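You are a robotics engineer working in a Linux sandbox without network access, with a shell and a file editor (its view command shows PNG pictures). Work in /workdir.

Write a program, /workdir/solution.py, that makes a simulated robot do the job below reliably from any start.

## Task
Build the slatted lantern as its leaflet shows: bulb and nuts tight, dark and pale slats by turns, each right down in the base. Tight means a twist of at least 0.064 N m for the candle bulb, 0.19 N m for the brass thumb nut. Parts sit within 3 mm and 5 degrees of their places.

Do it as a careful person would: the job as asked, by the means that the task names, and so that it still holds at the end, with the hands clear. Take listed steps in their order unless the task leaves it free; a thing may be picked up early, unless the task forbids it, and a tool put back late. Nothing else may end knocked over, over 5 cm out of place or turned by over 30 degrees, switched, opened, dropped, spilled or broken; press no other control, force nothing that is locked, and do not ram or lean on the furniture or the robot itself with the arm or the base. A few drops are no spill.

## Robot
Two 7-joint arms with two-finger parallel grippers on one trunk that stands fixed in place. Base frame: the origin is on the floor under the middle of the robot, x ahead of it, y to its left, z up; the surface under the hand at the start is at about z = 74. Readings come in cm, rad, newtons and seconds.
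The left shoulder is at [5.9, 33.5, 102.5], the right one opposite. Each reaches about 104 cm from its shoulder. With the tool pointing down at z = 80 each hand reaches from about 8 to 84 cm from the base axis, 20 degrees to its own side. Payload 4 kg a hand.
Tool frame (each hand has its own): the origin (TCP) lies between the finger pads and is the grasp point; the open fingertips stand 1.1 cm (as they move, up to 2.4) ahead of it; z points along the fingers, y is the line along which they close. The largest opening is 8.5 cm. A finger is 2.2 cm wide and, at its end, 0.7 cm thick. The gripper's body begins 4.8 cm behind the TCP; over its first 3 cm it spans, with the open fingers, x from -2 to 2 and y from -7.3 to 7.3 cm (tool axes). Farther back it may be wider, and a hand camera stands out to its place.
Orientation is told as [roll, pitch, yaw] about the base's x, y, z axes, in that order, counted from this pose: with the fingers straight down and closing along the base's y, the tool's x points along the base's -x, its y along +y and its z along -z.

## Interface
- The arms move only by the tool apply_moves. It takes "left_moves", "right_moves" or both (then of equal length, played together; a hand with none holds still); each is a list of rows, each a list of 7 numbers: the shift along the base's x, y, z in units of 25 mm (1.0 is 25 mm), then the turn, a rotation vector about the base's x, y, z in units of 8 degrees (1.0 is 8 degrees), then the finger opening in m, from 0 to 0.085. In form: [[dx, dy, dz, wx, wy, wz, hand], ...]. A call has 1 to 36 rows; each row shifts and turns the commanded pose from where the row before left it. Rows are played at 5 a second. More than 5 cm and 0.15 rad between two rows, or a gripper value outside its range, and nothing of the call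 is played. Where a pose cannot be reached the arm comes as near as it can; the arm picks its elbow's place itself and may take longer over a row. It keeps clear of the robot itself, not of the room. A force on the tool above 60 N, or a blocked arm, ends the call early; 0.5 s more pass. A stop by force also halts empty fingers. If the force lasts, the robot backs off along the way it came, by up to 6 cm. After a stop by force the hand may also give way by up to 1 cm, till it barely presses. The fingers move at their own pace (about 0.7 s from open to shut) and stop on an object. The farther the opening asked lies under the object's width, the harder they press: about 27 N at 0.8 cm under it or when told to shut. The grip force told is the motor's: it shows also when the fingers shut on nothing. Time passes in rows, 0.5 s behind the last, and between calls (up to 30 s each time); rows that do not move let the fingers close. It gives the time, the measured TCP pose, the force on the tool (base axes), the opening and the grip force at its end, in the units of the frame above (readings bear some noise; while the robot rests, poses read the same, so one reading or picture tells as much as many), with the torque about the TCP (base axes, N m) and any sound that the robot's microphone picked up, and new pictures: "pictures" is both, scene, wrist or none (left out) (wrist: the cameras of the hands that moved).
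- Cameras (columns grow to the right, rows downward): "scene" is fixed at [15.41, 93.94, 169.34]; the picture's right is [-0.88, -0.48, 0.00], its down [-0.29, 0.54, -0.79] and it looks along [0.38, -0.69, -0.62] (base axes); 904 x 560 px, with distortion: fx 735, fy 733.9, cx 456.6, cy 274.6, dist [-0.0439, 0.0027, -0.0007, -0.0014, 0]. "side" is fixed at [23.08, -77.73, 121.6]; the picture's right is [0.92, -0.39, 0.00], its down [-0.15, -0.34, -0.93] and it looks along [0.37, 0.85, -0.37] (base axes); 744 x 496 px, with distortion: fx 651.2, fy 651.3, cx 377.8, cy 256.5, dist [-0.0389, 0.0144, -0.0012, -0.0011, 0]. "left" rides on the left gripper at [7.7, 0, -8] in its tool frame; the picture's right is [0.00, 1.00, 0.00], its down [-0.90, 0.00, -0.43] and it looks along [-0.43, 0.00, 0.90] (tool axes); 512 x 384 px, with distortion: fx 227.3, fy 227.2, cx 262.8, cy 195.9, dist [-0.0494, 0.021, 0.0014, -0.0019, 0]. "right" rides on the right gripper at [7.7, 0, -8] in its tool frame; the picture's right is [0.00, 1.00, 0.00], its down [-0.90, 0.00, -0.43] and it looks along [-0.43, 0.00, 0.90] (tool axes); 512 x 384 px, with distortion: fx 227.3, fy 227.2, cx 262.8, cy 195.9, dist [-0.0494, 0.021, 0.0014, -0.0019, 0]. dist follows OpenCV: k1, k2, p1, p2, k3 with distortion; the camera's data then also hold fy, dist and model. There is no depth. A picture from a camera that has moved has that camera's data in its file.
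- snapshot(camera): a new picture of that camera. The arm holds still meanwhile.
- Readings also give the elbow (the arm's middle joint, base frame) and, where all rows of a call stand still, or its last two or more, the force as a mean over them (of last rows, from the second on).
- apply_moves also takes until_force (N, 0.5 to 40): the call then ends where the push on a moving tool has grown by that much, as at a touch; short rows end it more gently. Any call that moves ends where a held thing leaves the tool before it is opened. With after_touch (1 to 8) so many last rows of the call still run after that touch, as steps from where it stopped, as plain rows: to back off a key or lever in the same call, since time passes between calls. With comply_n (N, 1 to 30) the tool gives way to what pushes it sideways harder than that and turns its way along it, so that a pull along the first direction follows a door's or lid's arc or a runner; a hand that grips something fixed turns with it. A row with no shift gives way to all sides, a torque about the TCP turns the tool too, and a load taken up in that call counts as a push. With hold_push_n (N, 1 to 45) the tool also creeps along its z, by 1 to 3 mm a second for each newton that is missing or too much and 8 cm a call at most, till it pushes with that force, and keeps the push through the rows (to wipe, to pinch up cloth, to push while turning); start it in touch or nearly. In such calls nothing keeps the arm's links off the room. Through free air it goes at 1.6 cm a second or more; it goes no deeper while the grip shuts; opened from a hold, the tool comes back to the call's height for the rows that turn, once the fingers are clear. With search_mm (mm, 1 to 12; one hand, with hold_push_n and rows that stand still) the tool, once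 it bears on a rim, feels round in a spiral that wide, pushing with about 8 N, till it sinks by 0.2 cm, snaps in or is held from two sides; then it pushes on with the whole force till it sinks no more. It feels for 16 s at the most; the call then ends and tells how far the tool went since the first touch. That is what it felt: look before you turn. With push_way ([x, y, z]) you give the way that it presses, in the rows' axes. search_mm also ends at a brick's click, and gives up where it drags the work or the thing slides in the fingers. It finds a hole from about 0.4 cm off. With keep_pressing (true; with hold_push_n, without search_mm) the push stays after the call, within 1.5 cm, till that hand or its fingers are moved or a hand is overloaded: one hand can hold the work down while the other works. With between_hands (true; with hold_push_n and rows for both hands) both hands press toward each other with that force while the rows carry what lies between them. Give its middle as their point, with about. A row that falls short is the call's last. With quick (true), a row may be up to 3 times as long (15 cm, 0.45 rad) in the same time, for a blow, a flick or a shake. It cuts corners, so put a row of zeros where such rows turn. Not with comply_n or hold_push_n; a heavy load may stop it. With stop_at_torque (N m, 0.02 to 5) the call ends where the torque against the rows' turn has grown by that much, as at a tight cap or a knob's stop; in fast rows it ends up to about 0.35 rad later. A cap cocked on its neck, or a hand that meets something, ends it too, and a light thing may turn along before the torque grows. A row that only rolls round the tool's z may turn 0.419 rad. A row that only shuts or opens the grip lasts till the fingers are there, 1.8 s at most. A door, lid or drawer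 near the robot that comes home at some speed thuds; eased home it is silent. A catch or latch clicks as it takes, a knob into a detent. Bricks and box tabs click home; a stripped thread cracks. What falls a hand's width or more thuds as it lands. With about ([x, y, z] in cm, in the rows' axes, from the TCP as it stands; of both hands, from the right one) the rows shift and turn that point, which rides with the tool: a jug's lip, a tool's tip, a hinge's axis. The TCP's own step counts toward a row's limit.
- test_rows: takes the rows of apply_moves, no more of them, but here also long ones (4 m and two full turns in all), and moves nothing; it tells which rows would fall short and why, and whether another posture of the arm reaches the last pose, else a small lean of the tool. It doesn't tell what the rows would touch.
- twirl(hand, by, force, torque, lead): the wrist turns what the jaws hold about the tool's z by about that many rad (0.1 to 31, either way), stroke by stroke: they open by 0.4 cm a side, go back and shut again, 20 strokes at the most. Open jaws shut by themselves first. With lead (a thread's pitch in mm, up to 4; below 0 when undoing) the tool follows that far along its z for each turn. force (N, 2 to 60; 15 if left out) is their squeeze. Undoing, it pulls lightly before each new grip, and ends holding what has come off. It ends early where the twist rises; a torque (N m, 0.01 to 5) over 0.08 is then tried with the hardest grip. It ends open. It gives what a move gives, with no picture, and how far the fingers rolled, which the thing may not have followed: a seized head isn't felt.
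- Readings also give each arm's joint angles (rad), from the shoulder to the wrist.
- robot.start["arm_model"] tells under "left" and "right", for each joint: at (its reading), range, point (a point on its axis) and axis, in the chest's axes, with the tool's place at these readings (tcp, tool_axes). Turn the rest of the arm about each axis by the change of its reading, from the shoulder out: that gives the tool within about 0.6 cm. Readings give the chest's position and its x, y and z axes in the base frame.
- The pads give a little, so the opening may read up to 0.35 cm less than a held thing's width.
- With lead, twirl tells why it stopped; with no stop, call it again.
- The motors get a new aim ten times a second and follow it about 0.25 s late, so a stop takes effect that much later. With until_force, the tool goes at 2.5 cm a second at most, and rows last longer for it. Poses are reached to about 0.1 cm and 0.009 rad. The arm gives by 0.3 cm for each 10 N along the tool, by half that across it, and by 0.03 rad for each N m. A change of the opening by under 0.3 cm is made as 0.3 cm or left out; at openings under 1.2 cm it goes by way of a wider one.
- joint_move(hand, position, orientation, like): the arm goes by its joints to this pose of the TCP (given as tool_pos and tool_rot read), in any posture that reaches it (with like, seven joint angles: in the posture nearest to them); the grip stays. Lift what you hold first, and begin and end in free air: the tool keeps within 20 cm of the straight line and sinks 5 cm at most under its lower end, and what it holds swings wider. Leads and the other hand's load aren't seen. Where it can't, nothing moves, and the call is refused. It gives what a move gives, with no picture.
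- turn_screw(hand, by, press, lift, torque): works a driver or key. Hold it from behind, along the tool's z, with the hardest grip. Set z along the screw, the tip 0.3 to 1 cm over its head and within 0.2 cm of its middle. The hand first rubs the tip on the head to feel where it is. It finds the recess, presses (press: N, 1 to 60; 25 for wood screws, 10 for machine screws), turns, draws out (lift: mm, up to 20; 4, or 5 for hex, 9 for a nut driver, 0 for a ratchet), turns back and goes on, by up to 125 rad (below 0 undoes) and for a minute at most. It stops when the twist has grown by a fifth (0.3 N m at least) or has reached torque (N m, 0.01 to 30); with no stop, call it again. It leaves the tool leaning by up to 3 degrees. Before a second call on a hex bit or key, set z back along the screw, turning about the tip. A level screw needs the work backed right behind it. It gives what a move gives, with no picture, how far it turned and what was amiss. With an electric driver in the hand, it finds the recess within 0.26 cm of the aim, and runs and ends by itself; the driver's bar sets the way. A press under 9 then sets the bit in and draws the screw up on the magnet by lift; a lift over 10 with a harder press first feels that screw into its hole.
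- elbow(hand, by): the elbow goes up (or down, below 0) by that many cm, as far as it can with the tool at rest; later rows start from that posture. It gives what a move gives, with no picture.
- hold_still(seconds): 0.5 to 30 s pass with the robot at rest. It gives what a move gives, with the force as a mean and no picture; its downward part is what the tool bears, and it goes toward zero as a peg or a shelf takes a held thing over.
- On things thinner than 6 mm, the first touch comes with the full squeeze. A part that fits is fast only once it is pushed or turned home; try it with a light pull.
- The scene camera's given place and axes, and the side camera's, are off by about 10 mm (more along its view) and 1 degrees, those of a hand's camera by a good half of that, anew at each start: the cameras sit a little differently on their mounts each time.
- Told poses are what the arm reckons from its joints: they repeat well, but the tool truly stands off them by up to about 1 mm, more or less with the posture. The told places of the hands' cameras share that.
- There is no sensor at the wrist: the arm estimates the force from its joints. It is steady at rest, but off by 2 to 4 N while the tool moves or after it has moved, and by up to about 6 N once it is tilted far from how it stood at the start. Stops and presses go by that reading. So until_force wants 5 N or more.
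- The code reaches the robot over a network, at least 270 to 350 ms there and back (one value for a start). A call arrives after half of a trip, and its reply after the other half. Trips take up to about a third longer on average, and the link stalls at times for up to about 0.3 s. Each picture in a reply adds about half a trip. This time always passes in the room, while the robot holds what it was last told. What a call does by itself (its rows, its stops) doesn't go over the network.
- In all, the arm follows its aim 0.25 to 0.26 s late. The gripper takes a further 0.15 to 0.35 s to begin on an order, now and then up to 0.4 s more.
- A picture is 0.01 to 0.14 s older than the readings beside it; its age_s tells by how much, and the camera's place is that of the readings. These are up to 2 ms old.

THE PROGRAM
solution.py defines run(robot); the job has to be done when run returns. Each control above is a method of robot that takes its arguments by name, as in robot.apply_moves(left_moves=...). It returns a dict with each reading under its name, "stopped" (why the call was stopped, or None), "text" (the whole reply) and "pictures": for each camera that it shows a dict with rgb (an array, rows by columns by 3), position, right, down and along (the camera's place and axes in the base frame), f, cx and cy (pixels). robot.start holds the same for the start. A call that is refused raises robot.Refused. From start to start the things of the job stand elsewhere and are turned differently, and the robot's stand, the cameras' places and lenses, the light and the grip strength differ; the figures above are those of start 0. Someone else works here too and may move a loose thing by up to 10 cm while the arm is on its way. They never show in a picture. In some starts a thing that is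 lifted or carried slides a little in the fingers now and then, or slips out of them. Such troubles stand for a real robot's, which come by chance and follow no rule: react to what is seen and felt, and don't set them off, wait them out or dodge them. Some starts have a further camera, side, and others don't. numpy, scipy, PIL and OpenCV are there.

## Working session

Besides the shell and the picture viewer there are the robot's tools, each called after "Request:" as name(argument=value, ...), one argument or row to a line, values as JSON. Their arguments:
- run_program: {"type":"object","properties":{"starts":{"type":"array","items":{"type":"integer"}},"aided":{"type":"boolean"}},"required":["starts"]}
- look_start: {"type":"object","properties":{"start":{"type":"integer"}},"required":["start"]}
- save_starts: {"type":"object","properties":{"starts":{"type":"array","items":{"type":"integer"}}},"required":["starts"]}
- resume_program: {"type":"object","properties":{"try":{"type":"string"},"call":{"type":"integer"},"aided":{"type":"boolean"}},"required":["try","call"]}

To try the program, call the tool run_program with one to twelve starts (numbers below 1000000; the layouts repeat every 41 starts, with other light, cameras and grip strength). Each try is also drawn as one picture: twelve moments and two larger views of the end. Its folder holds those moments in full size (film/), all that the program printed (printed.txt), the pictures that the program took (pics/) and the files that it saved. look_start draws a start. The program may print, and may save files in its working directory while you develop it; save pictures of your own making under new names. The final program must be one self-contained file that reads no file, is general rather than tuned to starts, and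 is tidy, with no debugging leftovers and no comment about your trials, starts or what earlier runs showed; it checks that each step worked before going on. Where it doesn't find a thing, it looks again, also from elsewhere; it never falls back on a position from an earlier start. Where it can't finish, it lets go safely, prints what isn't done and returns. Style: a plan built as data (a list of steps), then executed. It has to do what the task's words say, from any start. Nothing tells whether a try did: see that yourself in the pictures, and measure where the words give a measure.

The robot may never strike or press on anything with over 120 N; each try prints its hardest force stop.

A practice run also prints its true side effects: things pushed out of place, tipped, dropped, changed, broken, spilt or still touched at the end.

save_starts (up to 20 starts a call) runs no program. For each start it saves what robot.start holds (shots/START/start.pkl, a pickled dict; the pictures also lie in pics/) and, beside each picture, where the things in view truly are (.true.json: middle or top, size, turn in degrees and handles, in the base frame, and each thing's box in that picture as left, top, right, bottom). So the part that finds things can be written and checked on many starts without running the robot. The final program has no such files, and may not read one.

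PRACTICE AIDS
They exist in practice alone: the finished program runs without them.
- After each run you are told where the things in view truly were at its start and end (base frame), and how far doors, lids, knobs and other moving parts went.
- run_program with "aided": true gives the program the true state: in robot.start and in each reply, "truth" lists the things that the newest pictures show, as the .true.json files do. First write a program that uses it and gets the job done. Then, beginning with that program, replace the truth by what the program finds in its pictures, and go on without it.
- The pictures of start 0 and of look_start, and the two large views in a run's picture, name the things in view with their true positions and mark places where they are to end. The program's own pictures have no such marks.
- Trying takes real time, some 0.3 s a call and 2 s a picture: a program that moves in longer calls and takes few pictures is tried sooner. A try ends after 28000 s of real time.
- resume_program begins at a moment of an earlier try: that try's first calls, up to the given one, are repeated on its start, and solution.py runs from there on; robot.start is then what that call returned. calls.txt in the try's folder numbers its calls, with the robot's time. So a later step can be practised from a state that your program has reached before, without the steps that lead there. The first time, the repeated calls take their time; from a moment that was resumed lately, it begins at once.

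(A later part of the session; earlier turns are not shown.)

View /workdir/v/side0.png

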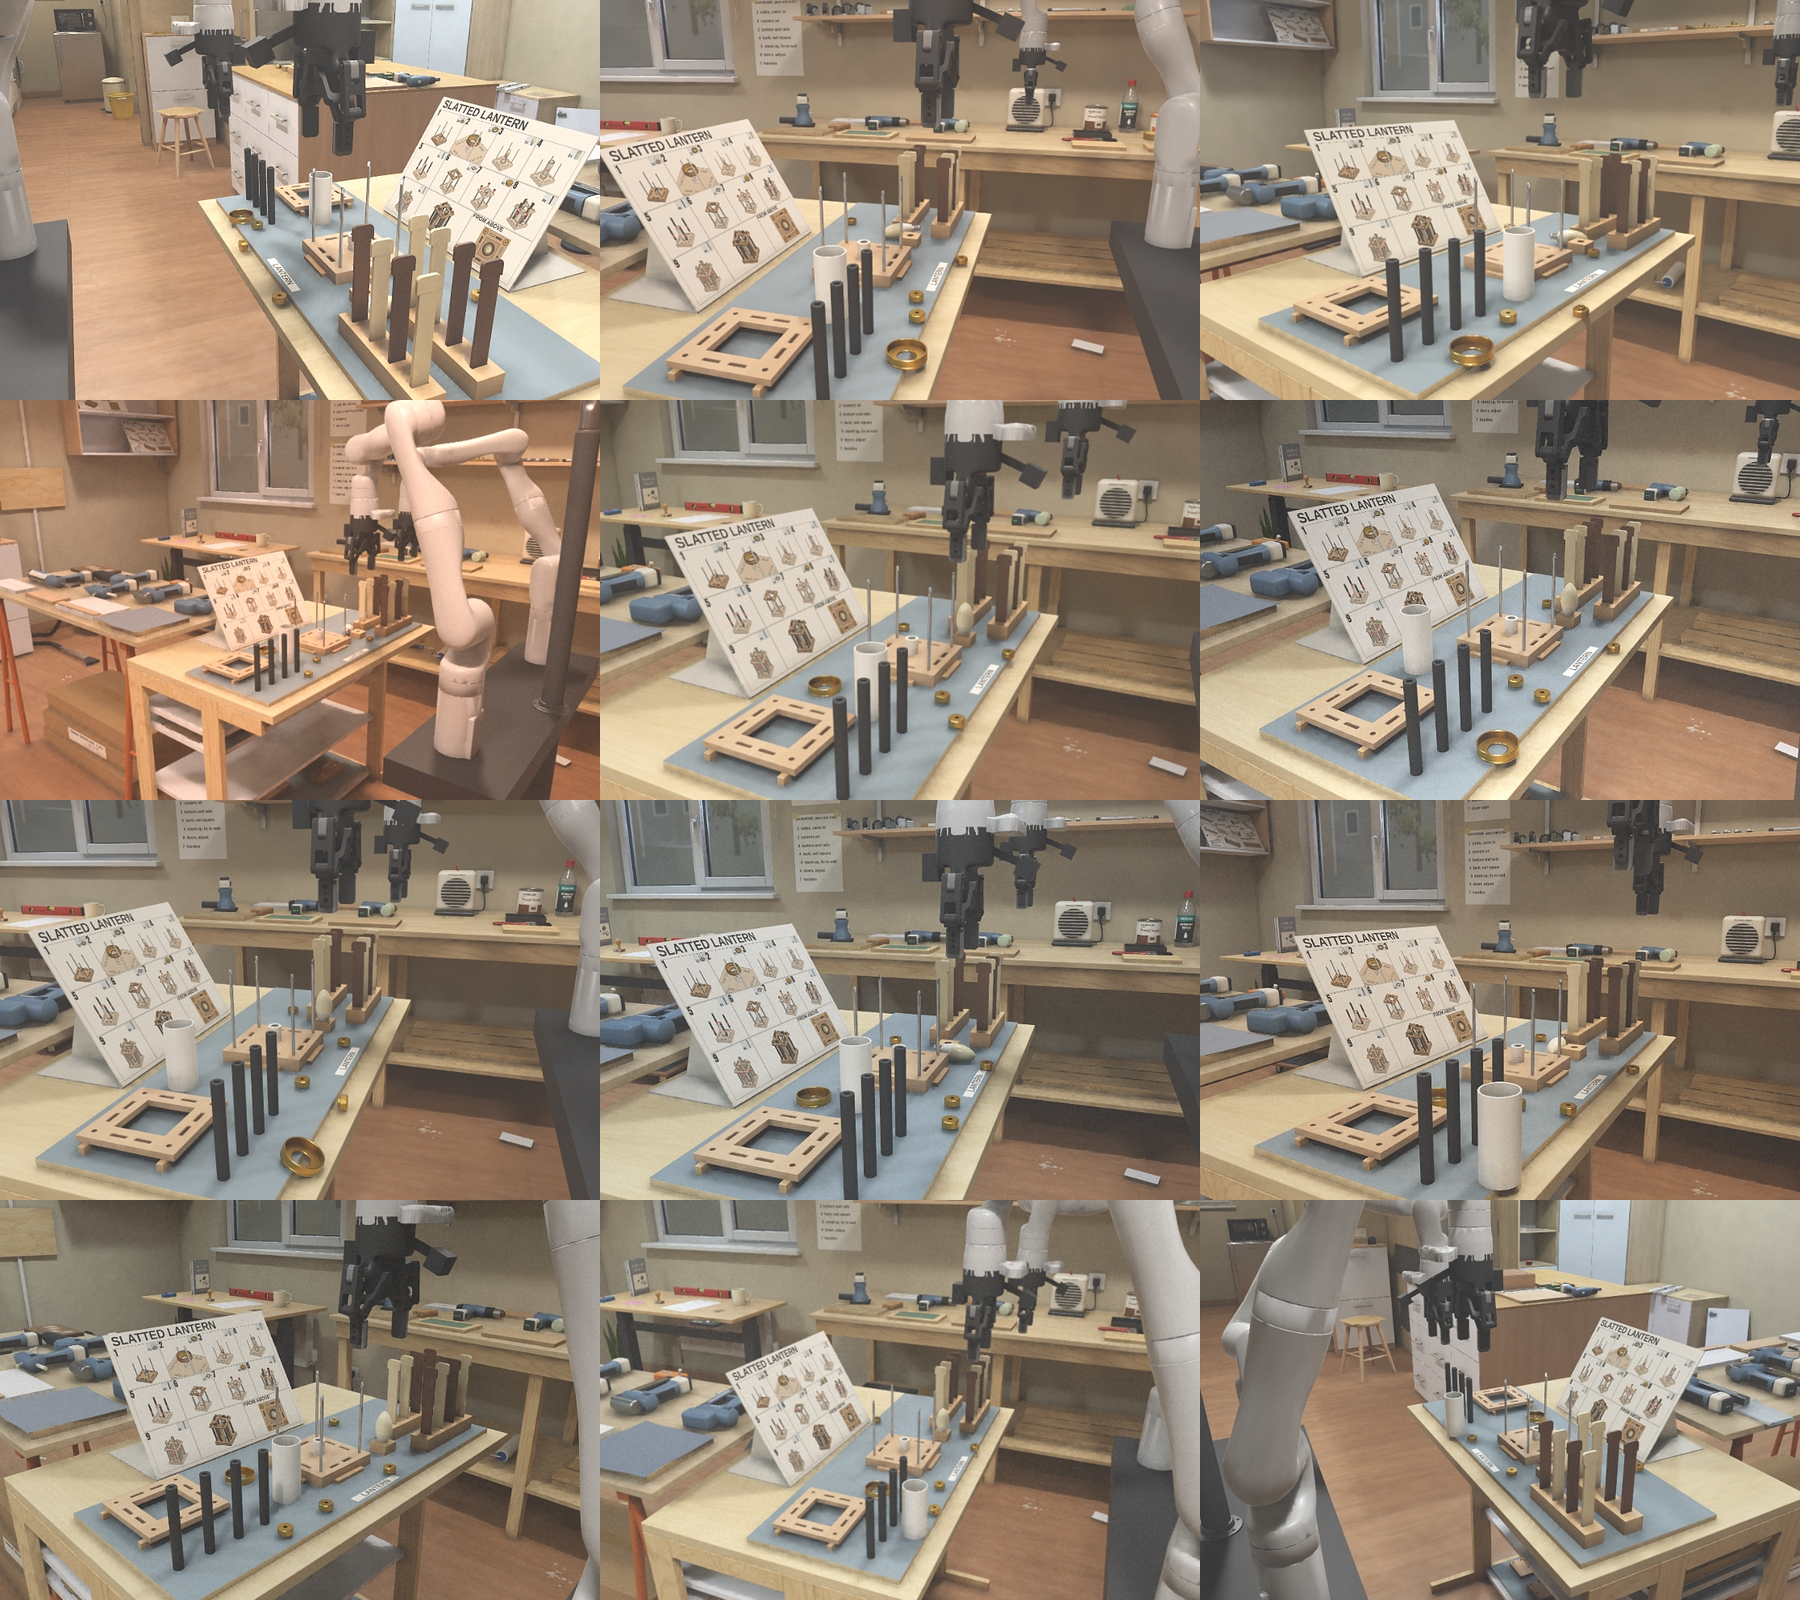

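View /workdir/v/side12.png

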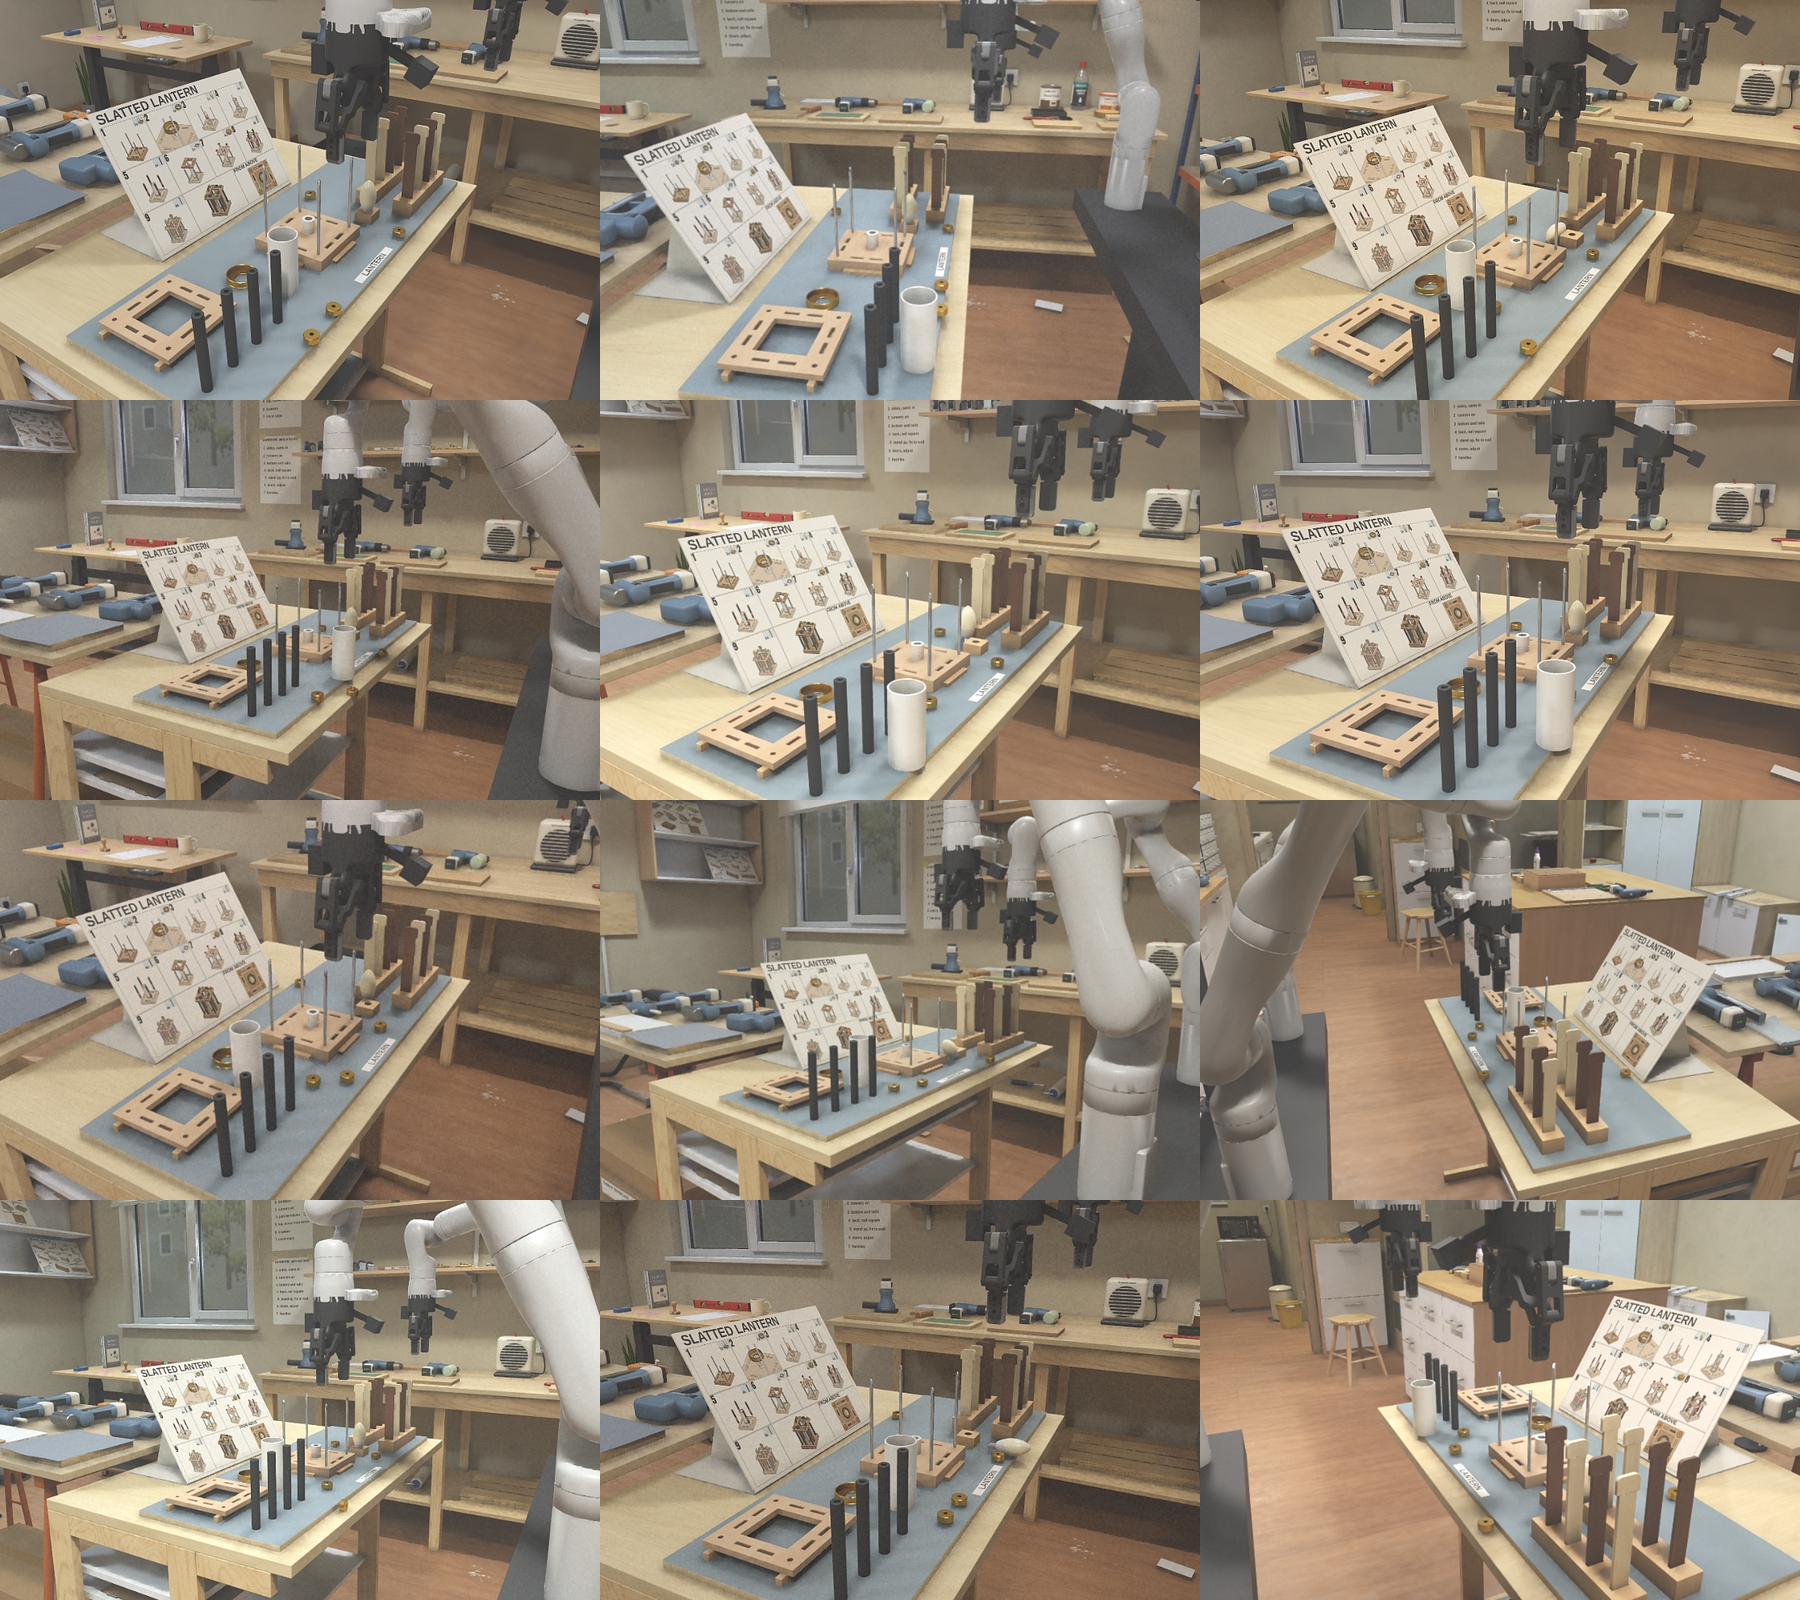

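View /workdir/v/side24.png

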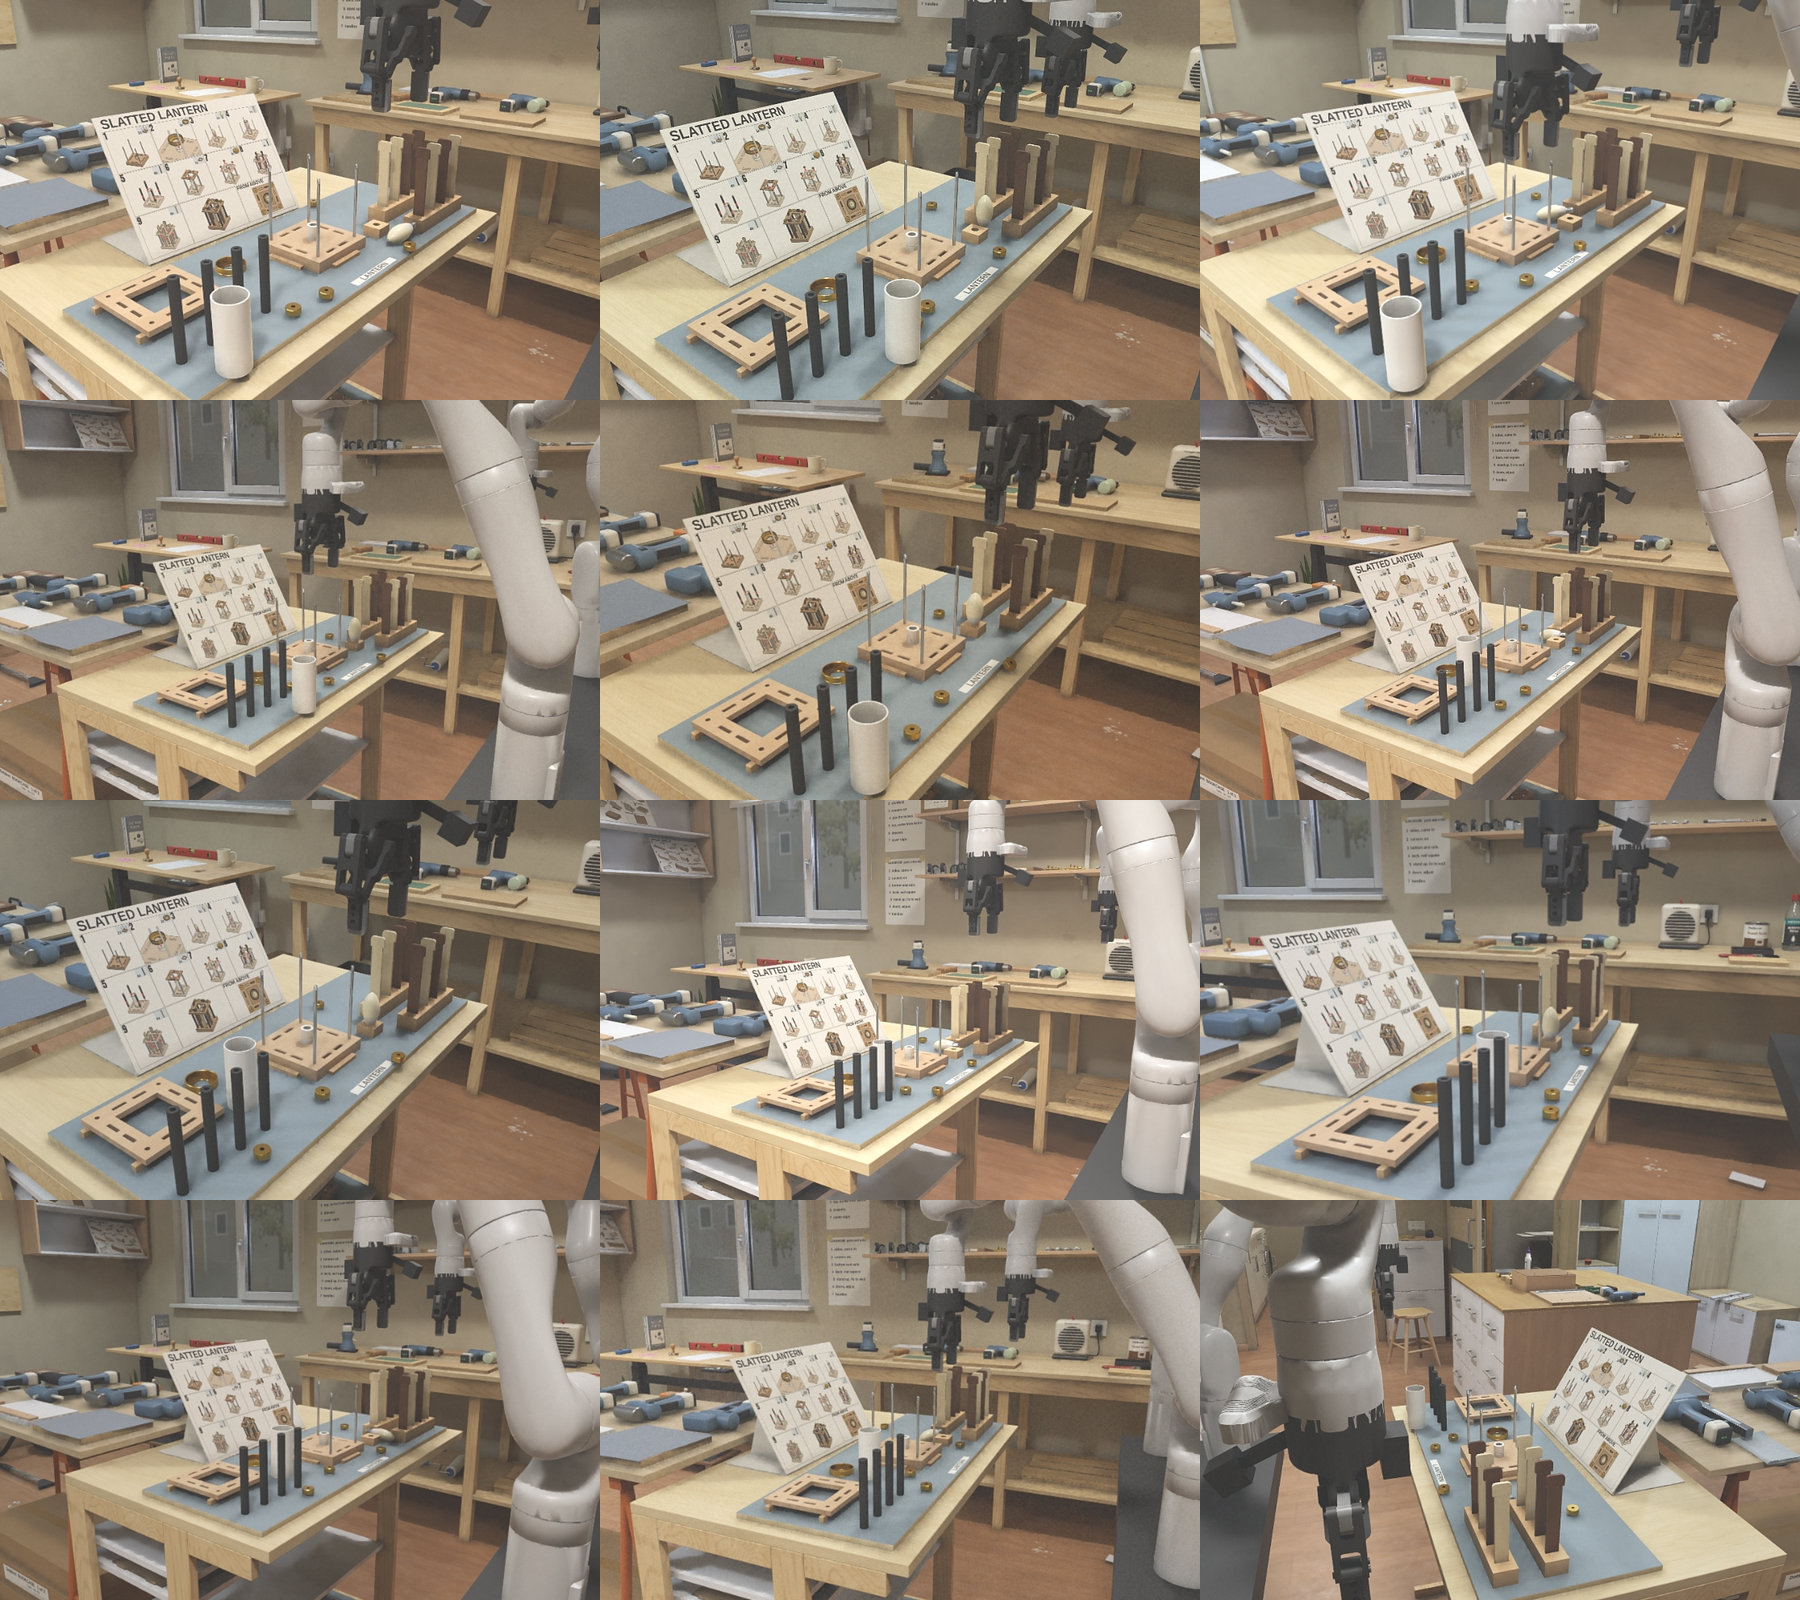

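```bash
mkdir -p /workdir/dev; cd /workdir/dev; cat > lib0.py <<'E'
import math, pickle, time, os
import numpy as np
import cv2
from scipy.spatial.transform import Rotation as Rot

R0 = np.diag([-1.0, 1.0, -1.0])
def rpy_to_R(rpy): return Rot.from_euler('xyz', rpy).as_matrix() @ R0
def R_to_rpy(R): return Rot.from_matrix(R @ R0).as_euler('xyz')
def ori(yaw=0, pitch=0, roll=0): return rpy_to_R(np.radians([roll, pitch, yaw]))

class Arm:
    def __init__(s, robot, side):
        s.r = robot; s.side = side; s.grip = 0.085
        s.read(robot.start); s.p = s.pos.copy(); s.R = s.rot.copy()
    def read(s, rep):
        s.rep = rep; k = s.side
        s.pos = np.array(rep[k+'_tool_pos']); s.rot = rpy_to_R(rep[k+'_tool_rot'])
        s.f = np.array(rep[k+'_contact_force']); s.tq = np.array(rep[k+'_torque'])
        s.open = rep[k+'_opening']; s.ff = rep[k+'_finger_force']; s.q = np.array(rep[k+'_joint angles'])
    def rows(s, p, R, step=4.0, rstep=0.14, grip=None):
        g = s.grip if grip is None else grip
        d = np.array(p, float) - s.p; w = Rot.from_matrix(R @ s.R.T).as_rotvec()
        n = max(1, int(math.ceil(max(np.linalg.norm(d)/step, np.linalg.norm(w)/rstep))))
        return [list(d/n/2.5) + list(np.degrees(w)/n/8) + [g]] * n
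    def go(s, p=None, R=None, step=4.0, rstep=0.14, grip=None, tail=0, **kw):
        p = s.p if p is None else np.array(p, float); R = s.R if R is None else R
        if grip is not None: s.grip = grip/100
        rows = s.rows(p, R, step, rstep) + [[0]*6+[s.grip]]*tail
        for i in range(0, len(rows), 36):
            rep = s.r.apply_moves(**{s.side+'_moves': rows[i:i+36]}, **kw)
            s.read(rep)
            if rep['stopped']: break
        if rep['stopped'] or np.linalg.norm(s.pos-p) > 0.6:
            s.p = s.pos.copy(); s.R = s.rot.copy()
        else:
            s.p = p.copy(); s.R = R.copy()
        return rep
    def say(s, tag=''):
        print(tag, s.side, 't', s.rep['time'], 'pos', s.pos, 'rpy', np.round(np.degrees(R_to_rpy(s.rot)),2), 'f', s.f, 'tq', s.tq, 'open', s.open, s.ff, 'q', s.q, 'stopped', s.rep['stopped'])
    def snap(s):
        return s.r.snapshot(camera=s.side)['pictures'][s.side]
E
cat > e1.py <<'E'
def run(robot):
    print(os.getcwd(), os.listdir('.'), os.path.exists('/workdir/dev'), [m for m in dir(robot) if m[0]!='_'])
    L = Arm(robot,'left'); R = Arm(robot,'right')
    print(robot.start.get('truth'))
    R.go([45,-40,108]); R.say()
    for p,o in [((70,8,106),ori(0,-25)),((74,12,98),ori(0,-30)),((74,-6,98),ori(0,-30)),((74,3,98),ori(0,-30)),((72,-6,96),ori(0,-10)),((72,10,96),ori(0,-10)),
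                ((64,0,102),ori(0,0)),((70,0,100),ori(0,20)),((60,28,100),ori(0,0)),((75,33,90),ori(0,10)),((76,17,92),ori(0,10)),((55,15,84),ori(0,0))]:
        L.go([L.p[0],L.p[1],max(L.p[2],100)])
        L.go([p[0],p[1],max(p[2],100)],o)
        rep=L.go(p,o); L.say()
        rep=robot.snapshot(camera='left')
    print(rep['text']); print(rep.keys())
    L.go([L.p[0],L.p[1],105]); L.go([45,40,108],ori())
    for p,o in [((62,-13,100),ori(0,0)),((62,-28,102),ori(0,0)),((58,-12,90),ori(0,0))]:
        R.go([R.p[0],R.p[1],max(R.p[2],102)])
        R.go([p[0],p[1],max(p[2],102)],o)
        R.go(p,o); R.say(); R.snap()
    R.go([R.p[0],R.p[1],105])
    print(R.rep['text'])
E
cat lib0.py e1.py > ../solution.py
```

```text
(no output)
```

Request:
run_program(
  starts=[4],
  aided=true,
)

```text
start 4: the program ran to its end; ended at 87 s after 64 calls; force stops 0; side effects: none; picture: runs/003_start4/film.png
truly, at the start (base frame, cm): brass collar middle [76.0, 17.0, 75.9], turned -90.0 degrees; opal shade middle [65.0, 20.7, 80.7], turned 115.0 degrees; top frame middle [72.5, 33.0, 76.9], turned -90.0 degrees; corner sleeve middle [58.5, 40.0, 81.7], turned -90.0 degrees; corner sleeve middle [58.5, 34.5, 81.7], turned -90.0 degrees; corner sleeve middle [58.5, 29.0, 81.7], turned -90.0 degrees; corner sleeve middle [58.5, 23.5, 81.7], turned -90.0 degrees; dark slat middle [56.0, -21.3, 84.4], turned 0.0 degrees; pale slat middle [65.0, -26.3, 84.4], turned 0.0 degrees; dark slat middle [56.0, -31.3, 84.4], turned 0.0 degrees; pale slat middle [56.0, -26.3, 84.4], turned 0.0 degrees; dark slat middle [65.0, -36.3, 84.4], turned 0.0 degrees; pale slat middle [65.0, -21.3, 84.4], turned 0.0 degrees; dark slat middle [65.0, -31.3, 84.4],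 turned 0.0 degrees; pale slat middle [56.0, -36.3, 84.4], turned 0.0 degrees; candle bulb middle [61.5, -13.5, 79.8], turned -90.0 degrees
truly, at the end (base frame, cm): brass collar middle [76.0, 17.0, 75.9], turned -90.0 degrees; opal shade middle [65.0, 20.7, 80.7], turned 115.0 degrees; top frame middle [72.5, 33.0, 76.9], turned -90.0 degrees; corner sleeve middle [58.5, 40.0, 81.7], turned -90.0 degrees; corner sleeve middle [58.5, 34.5, 81.7], turned -90.0 degrees; corner sleeve middle [58.5, 29.0, 81.7], turned -90.0 degrees; corner sleeve middle [58.5, 23.5, 81.7], turned -90.0 degrees; dark slat middle [56.0, -21.3, 84.4], turned 0.0 degrees; pale slat middle [65.0, -26.3, 84.4], turned 0.0 degrees; dark slat middle [56.0, -31.3, 84.4], turned 0.0 degrees; pale slat middle [56.0, -26.3, 84.4], turned 0.0 degrees; dark slat middle [65.0, -36.3, 84.4], turned 0.0 degrees; pale slat middle [65.0, -21.3, 84.4], turned 0.0 degrees; dark slat middle [65.0, -31.3, 84.4], turned 0.0 degrees; pale slat middle [56.0, -36.3, 84.4], turned 0.0 degrees; candle bulb middle [61.5, -13.5, 79.8], turned -90.0 degrees
eft t 35.7 pos [ 6.4010e+01 -3.0000e-02  1.0196e+02] rpy [ 0.29 -0.17 -0.11] f [-0.4 -0.6 -0.1] tq [ 0.2  -0.02  0.  ] open 8.51 0.1 q [ 0.496  1.103 -0.442  0.124  0.426  1.925  2.594] stopped None
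 left t 39.3 pos [ 6.4040e+01 -2.0000e-02  1.0191e+02] rpy [-0.    0.29 -0.11] f [-0.4 -0.7  0. ] tq [ 0.27 -0.02  0.05] open 8.51 0.1 q [ 0.511  1.143 -0.436  0.023  0.428  1.983  2.621] stopped None
 left t 45.1 pos [59.96 27.99 99.98] rpy [0.23 0.   0.  ] f [ 0.8  0.  -1.4] tq [0.04 0.04 0.02] open 8.51 0.0 q [-0.161  0.642 -0.492  1.175  0.295  1.393  2.843] stopped None
 left t 53.5 pos [71.17 31.59 97.58] rpy [0.   6.82 0.57] f [-1.6  0.8 -0.5] tq [-0.3 -0.2  0. ] open 8.51 0.0 q [ 0.024  1.23  -1.676  0.031  1.656  2.032  3.07 ] stopped None
 left t 58.7 pos [71.38 30.48 97.08] rpy [-0.11  6.59  0.11] f [-0.5  0.6  0.5] tq [-0.1  -0.13  0.02] open 8.51 0.1 q [ 0.04   1.237 -1.67   0.031  1.649  2.023  3.063] stopped None
 left t 65.0 pos [54.95 15.   83.87] rpy [0.29 0.34 0.11] f [-0.4  0.1  0.5] tq [ 0.12 -0.19  0.03] open 8.51 0.0 q [-0.255  1.211 -1.415  1.492  1.194  1.461  1.953] stopped None
taken
dict_keys(['stopped', 'text', 'taken', 'truth', 'pictures'])
 right t 76.0 pos [ 62.01 -12.96  99.88] rpy [0. 0. 0.] f [-0.3 -0.8 -0.4] tq [ 0.12 -0.04 -0.22] open 8.51 0.1 q [ 0.058  0.834 -0.75   0.911  0.529  1.553  2.515] stopped None
 right t 80.3 pos [ 62.   -27.93 101.93] rpy [ 0.   -0.11  0.  ] f [ 0.1 -1.2  0.5] tq [ 0.18 -0.03 -0.24] open 8.51 0.1 q [-0.248  0.747 -0.777  1.028  0.496  1.534  2.745] stopped None
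 right t 85.1 pos [ 57.98 -11.95  90.03] rpy [0. 0. 0.] f [ 0.8 -1.1  0.8] tq [ 0.13  0.13 -0.2 ] open 8.51 0.1 q [ 0.017  0.838 -0.744  1.274  0.562  1.236  2.37 ] stopped None
time: 87.3
left_tool_pos: [45.04, 39.96, 107.97]
left_tool_rot: [0.003, 0.0, 0.002]
left_contact_force: [0.1, 0.8, -0.7]
left_torque: [-0.1, 0.02, 0.05]
left_opening: 8.51
left_finger_force: 0.0
left_joint angles: [-0.993, 0.831, -1.81, 1.492, 0.831, 1.801, 2.461]
left_elbow: [21.61, 59.39, 131.29]
right_tool_pos: [57.97, -11.99, 104.96]
right_tool_rot: [0.002, -0.002, 0.0]
right_contact_force: [-0.9, -2.3, -0.5]
right_torque: [0.38, -0.13, -0.14]
right_opening: 8.51
right_finger_force: 0.1
right_joint angles: [0.061, 0.73, -0.78, 0.951, 0.489, 1.616, 2.471]
right_elbow: [33.72, -32.0, 134.11]
right joints allow a turn about the tool's z of: [6.109, -0.698]
chest position: [0.0, 0.01, 102.47]
chest axes: [[1.0, 0.0, -0.0001], [0.0, 1.0, 0.0], [0.0001, 0.0, 1.0]]
```

```bash
cd /workdir; cat runs/003_start4/printed.txt | cut -c1-300 | head -12; ls runs/003_start4 runs/003_start4/pics; head -20 runs/003_start4/calls.txt | cut -c1-200
cat > dev/mont.py <<'E'
import sys
from PIL import Image, ImageDraw
def mont(files,out,cols=3,scale=1.0,crop=None):
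    ims=[Image.open(f).convert('RGB') for f in files]
    if crop: ims=[i.crop(crop) for i in ims]
    w=int(max(i.width for i in ims)*scale);h=int(max(i.height for i in ims)*scale)
    W=Image.new('RGB',(cols*w,((len(ims)+cols-1)//cols)*h))
    for k,(i,f) in enumerate(zip(ims,files)):
        i=i.resize((int(i.width*scale),int(i.height*scale)),Image.LANCZOS)
        ImageDraw.Draw(i).text((3,3),'/'.join(f.split('/')[-3:]).replace('/pics',''),fill=(255,255,0))
        W.paste(i,((k%cols)*w,(k//cols)*h))
    W.save(out)
if __name__=='__main__':
    a=sys.argv[1:]; crop=None
    if a[0].startswith('c='): crop=tuple(int(x) for x in a.pop(0)[2:].split(','))
    mont(a[3:],a[0],int(a[1]),float(a[2]),crop)
E
python3 dev/mont.py v/a.png 4 0.9 runs/003_start4/pics/*.png
```

```text
/workdir/runs/003_start4 ['.link', 'solution.py', 'printed.txt', 'pics'] True ['Refused', 'start']
[{'name': 'brass collar', 'centre': [76.0, 17.0, 75.9], 'size': [5.7, 5.7, 1.4], 'yaw': -90.0, 'tilt': 0, 'foot_top_z': [75.2, 76.6]}, {'name': 'opal shade', 'centre': [65.0, 20.7, 80.7], 'size': [5.0, 5.0, 11.0], 'yaw': 115.0, 'tilt': 0, 'foot_top_z': [75.2, 86.2]}, {'name': 'top frame', 'centre': 
 right t 2.0 pos [ 45.01 -39.98 108.04] rpy [ 0.23 -0.11  0.11] f [ 0.1 -0.5 -0.6] tq [ 0.02 -0.07 -0.21] open 8.51 0.3 q [-0.855  0.325 -0.932  1.496  0.257  1.45   3.063] stopped None
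 left t 6.1 pos [ 70.04   7.98 106.05] rpy [ -0.11 -24.98   0.11] f [-0.3 -2.8 -1.5] tq [ 0.61 -0.06  0.1 ] open 8.51 0.1 q [ 0.225  0.702 -0.529  0.97   0.611  1.201  2.429] stopped None
 left t 10.1 pos [73.97 11.92 98.13] rpy [  0.11 -30.02   0.11] f [-0.4 -1.3 -1.7] tq [ 0.44 -0.2   0.24] open 8.51 0.0 q [ 0.147  0.74  -0.469  1.192  0.705  0.874  2.353] stopped None
 left t 14.8 pos [74.06 -5.99 98.09] rpy [  0.11 -30.08   0.11] f [ 0.2 -2.  -0.9] tq [ 0.36 -0.2   0.07] open 8.51 0.0 q [ 0.518  0.979 -0.412  0.682  0.731  1.162  2.276] stopped None
 left t 20.4 pos [74.02  3.02 98.01] rpy [  0.06 -29.91   0.11] f [ 0.8 -1.6 -0.4] tq [ 0.47 -0.17  0.1 ] open 8.51 0.1 q [ 0.337  0.834 -0.429  0.997  0.716  0.995  2.285] stopped None
 left t 25.4 pos [72.37 -3.47 99.51] rpy [ -0.29 -15.7    0.  ] f [ 0.4 -0.4 -0.8] tq [0.24 0.06 0.19] open 8.51 0.1 q [ 0.548  1.183 -0.457  0.056  0.59   1.672  2.601] stopped None
 left t 31.4 pos [72.06  9.97 96.01] rpy [  0.   -10.2   -0.17] f [ 0.1 -1.4 -1.2] tq [ 0.26 -0.14  0.2 ] open 8.51 0.0 q [ 0.225  0.956 -0.463  0.695  0.463  1.391  2.621] stopped None
 left t 35.7 pos [ 6.4010e+01 -3.0000e-02  1.0196e+02] rpy [ 0.29 -0.17 -0.11] f [-0.4 -0.6 -0.1] tq [ 0.2  -0.02  0.  ] open 8.51 0.1 q [ 0.496  1.103 -0.442  0.124  0.426  1.925  2.594] stopped None
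 left t 39.3 pos [ 6.4040e+01 -2.0000e-02  1.0191e+02] rpy [-0.    0.29 -0.11] f [-0.4 -0.7  0. ] tq [ 0.27 -0.02  0.05] open 8.51 0.1 q [ 0.511  1.143 -0.436  0.023  0.428  1.983  2.621] stopped None
 left t 45.1 pos [59.96 27.99 99.98] rpy [0.23 0.   0.  ] f [ 0.8  0.  -1.4] tq [0.04 0.04 0.02] open 8.51 0.0 q [-0.161  0.642 -0.492  1.175  0.295  1.393  2.843] stopped None
runs/003_start4:
calls.txt
film
film.png
pics
printed.txt
solution.py

runs/003_start4/pics:
000_left.json
000_left.png
000_right.json
000_right.png
000_scene.json
000_scene.png
000_side.json
000_side.png
006_left.json
006_left.png
011_left.json
011_left.png
015_left.json
015_left.png
020_left.json
020_left.png
025_left.json
025_left.png
030_left.json
030_left.png
035_left.json
035_left.png
039_left.json
039_left.png
045_left.json
045_left.png
050_left.json
050_left.png
055_left.json
055_left.png
060_left.json
060_left.png
067_right.json
067_right.png
072_right.json
072_right.png
077_right.json
077_right.png
1 2.0 s apply_moves
2 3.0 s apply_moves
3 5.0 s apply_moves
4 6.1 s apply_moves
5 6.4 s snapshot
6 7.7 s apply_moves
7 9.1 s apply_moves
8 10.1 s apply_moves
9 10.5 s snapshot
10 11.9 s apply_moves
11 13.7 s apply_moves
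12 14.8 s apply_moves
13 15.1 s snapshot
14 16.5 s apply_moves
15 18.6 s apply_moves
16 20.4 s apply_moves
17 20.8 s snapshot
18 22.2 s apply_moves
19 24.3 s apply_moves
20 25.4 s apply_moves
```

View /workdir/v/a.png

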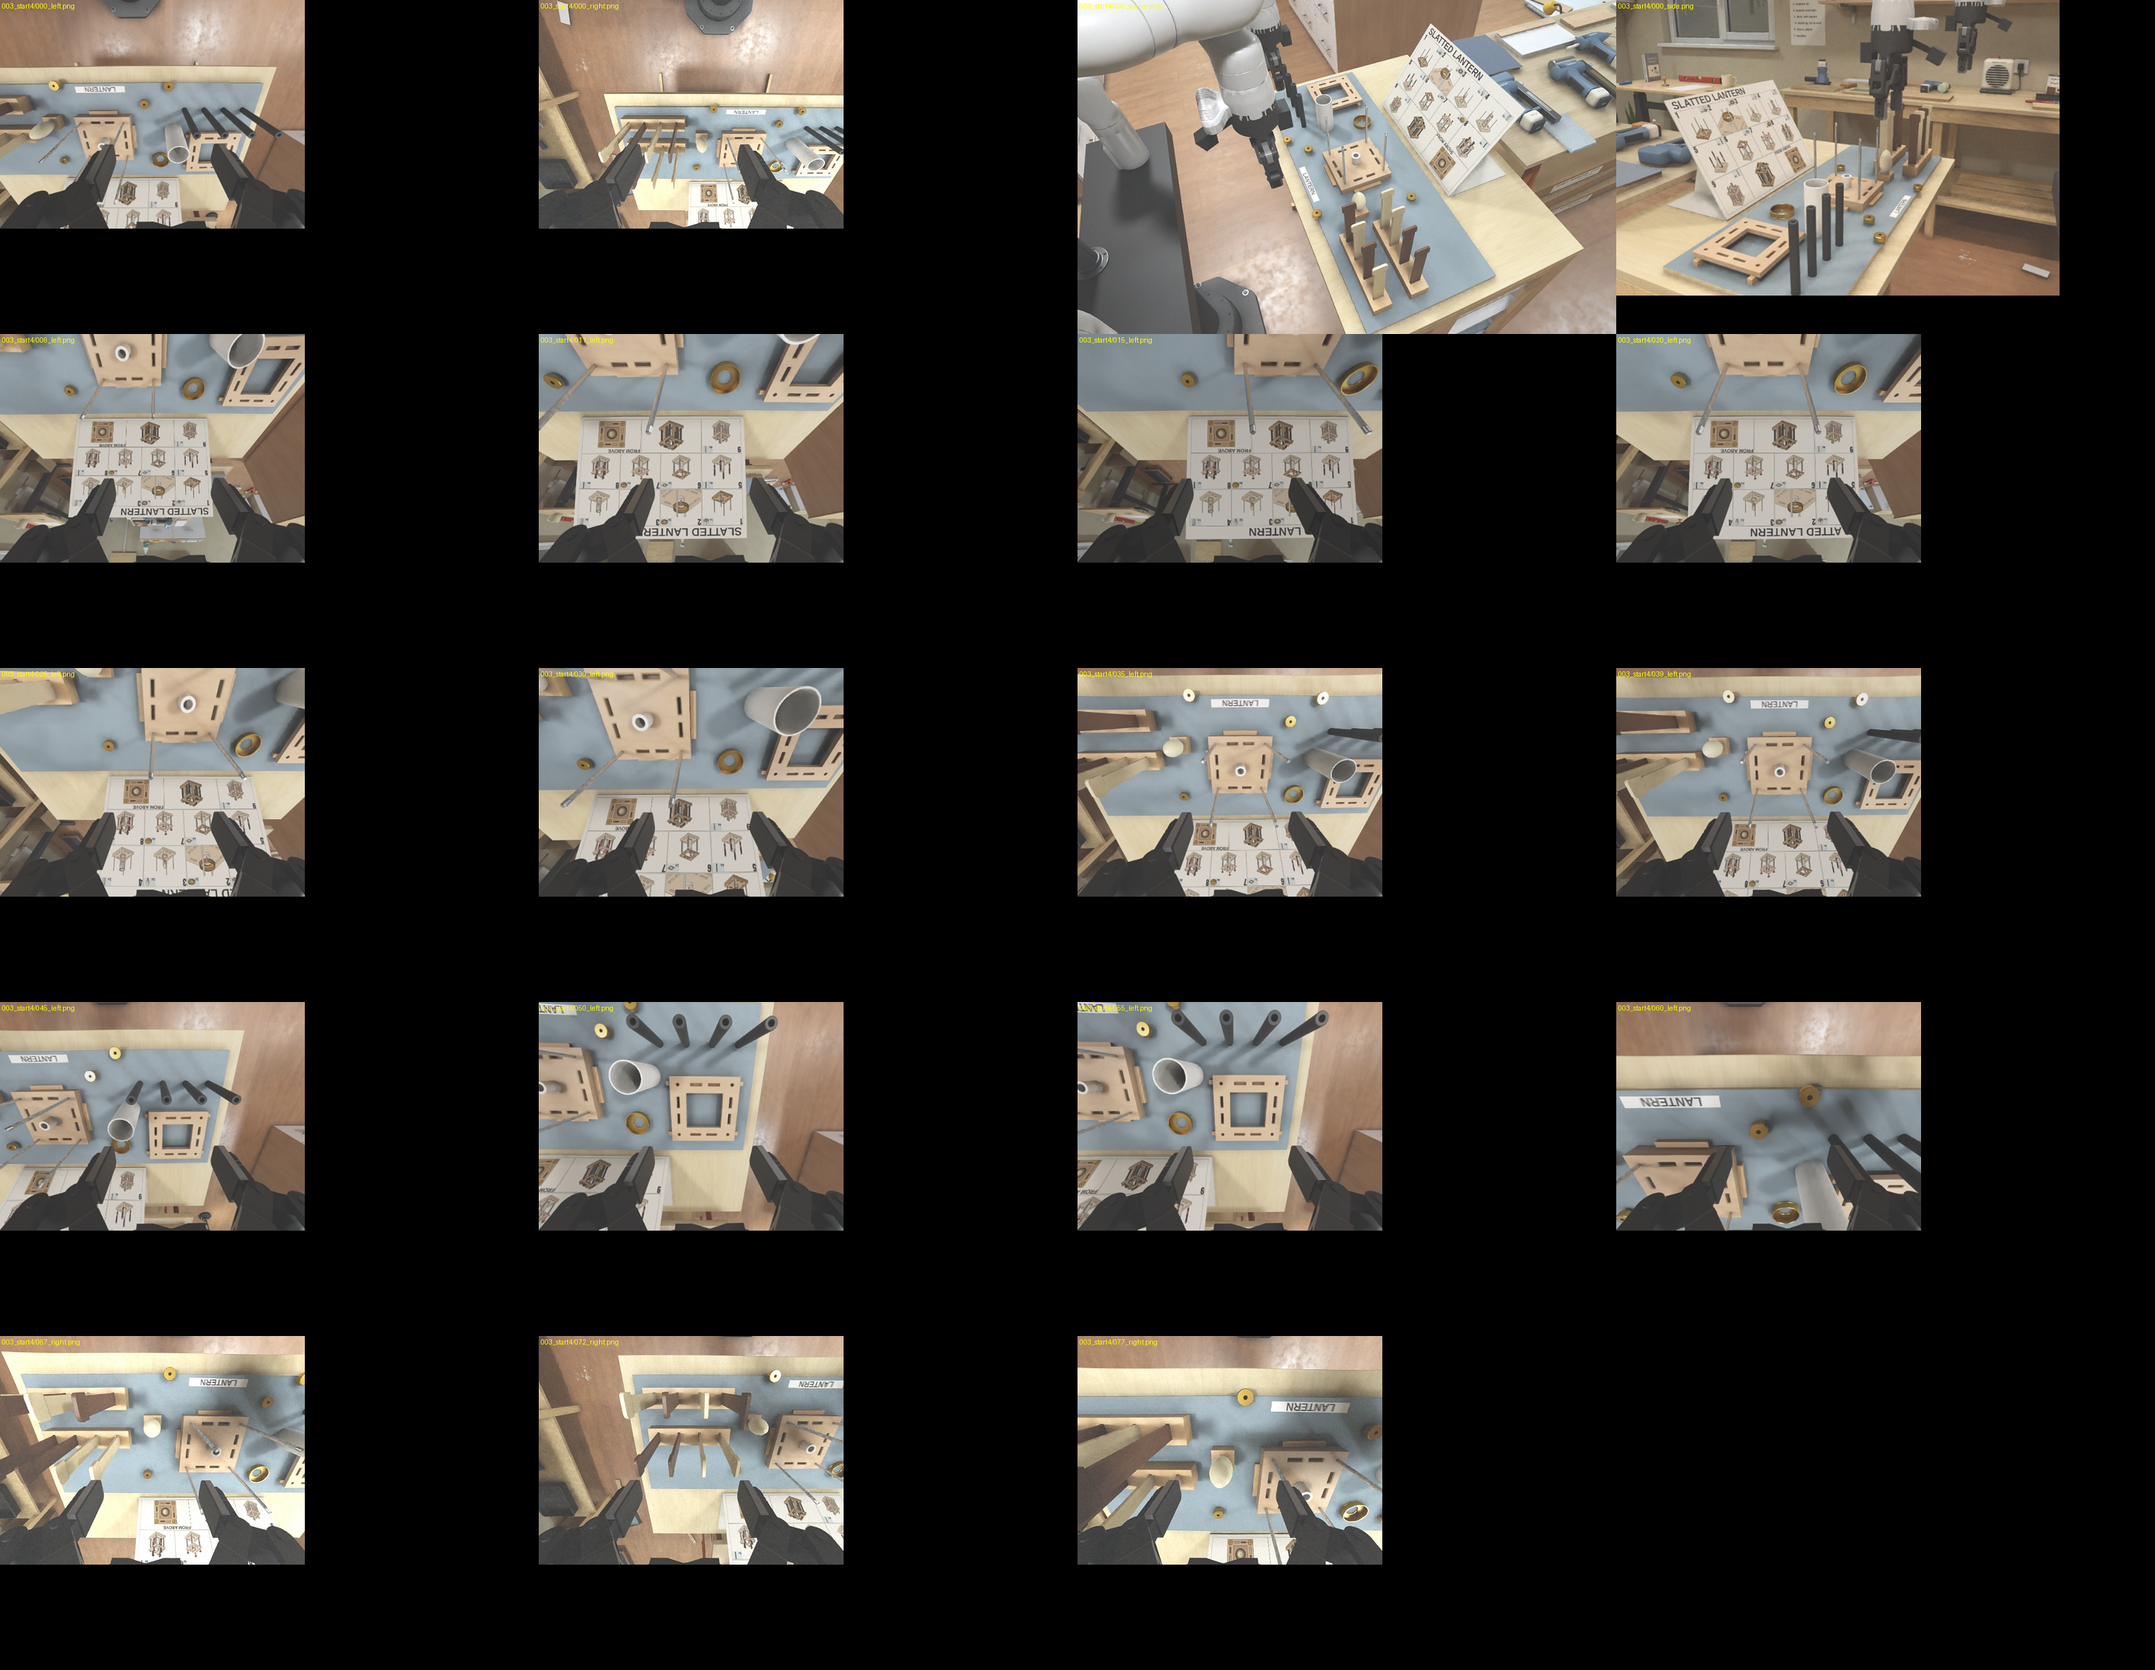

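```bash
cd /workdir; python3 -c "
from PIL import Image
a=Image.open('runs/003_start4/pics/020_left.png').crop((110,120,430,360)).rotate(180).resize((1120,840),Image.LANCZOS)
b=Image.open('runs/003_start4/pics/030_left.png').crop((60,0,500,210)).resize((1120,535),Image.LANCZOS)
W=Image.new('RGB',(1120,1375));W.paste(a,(0,0));W.paste(b,(0,840));W.save('v/a.png')"
```

```text
(no output)
```

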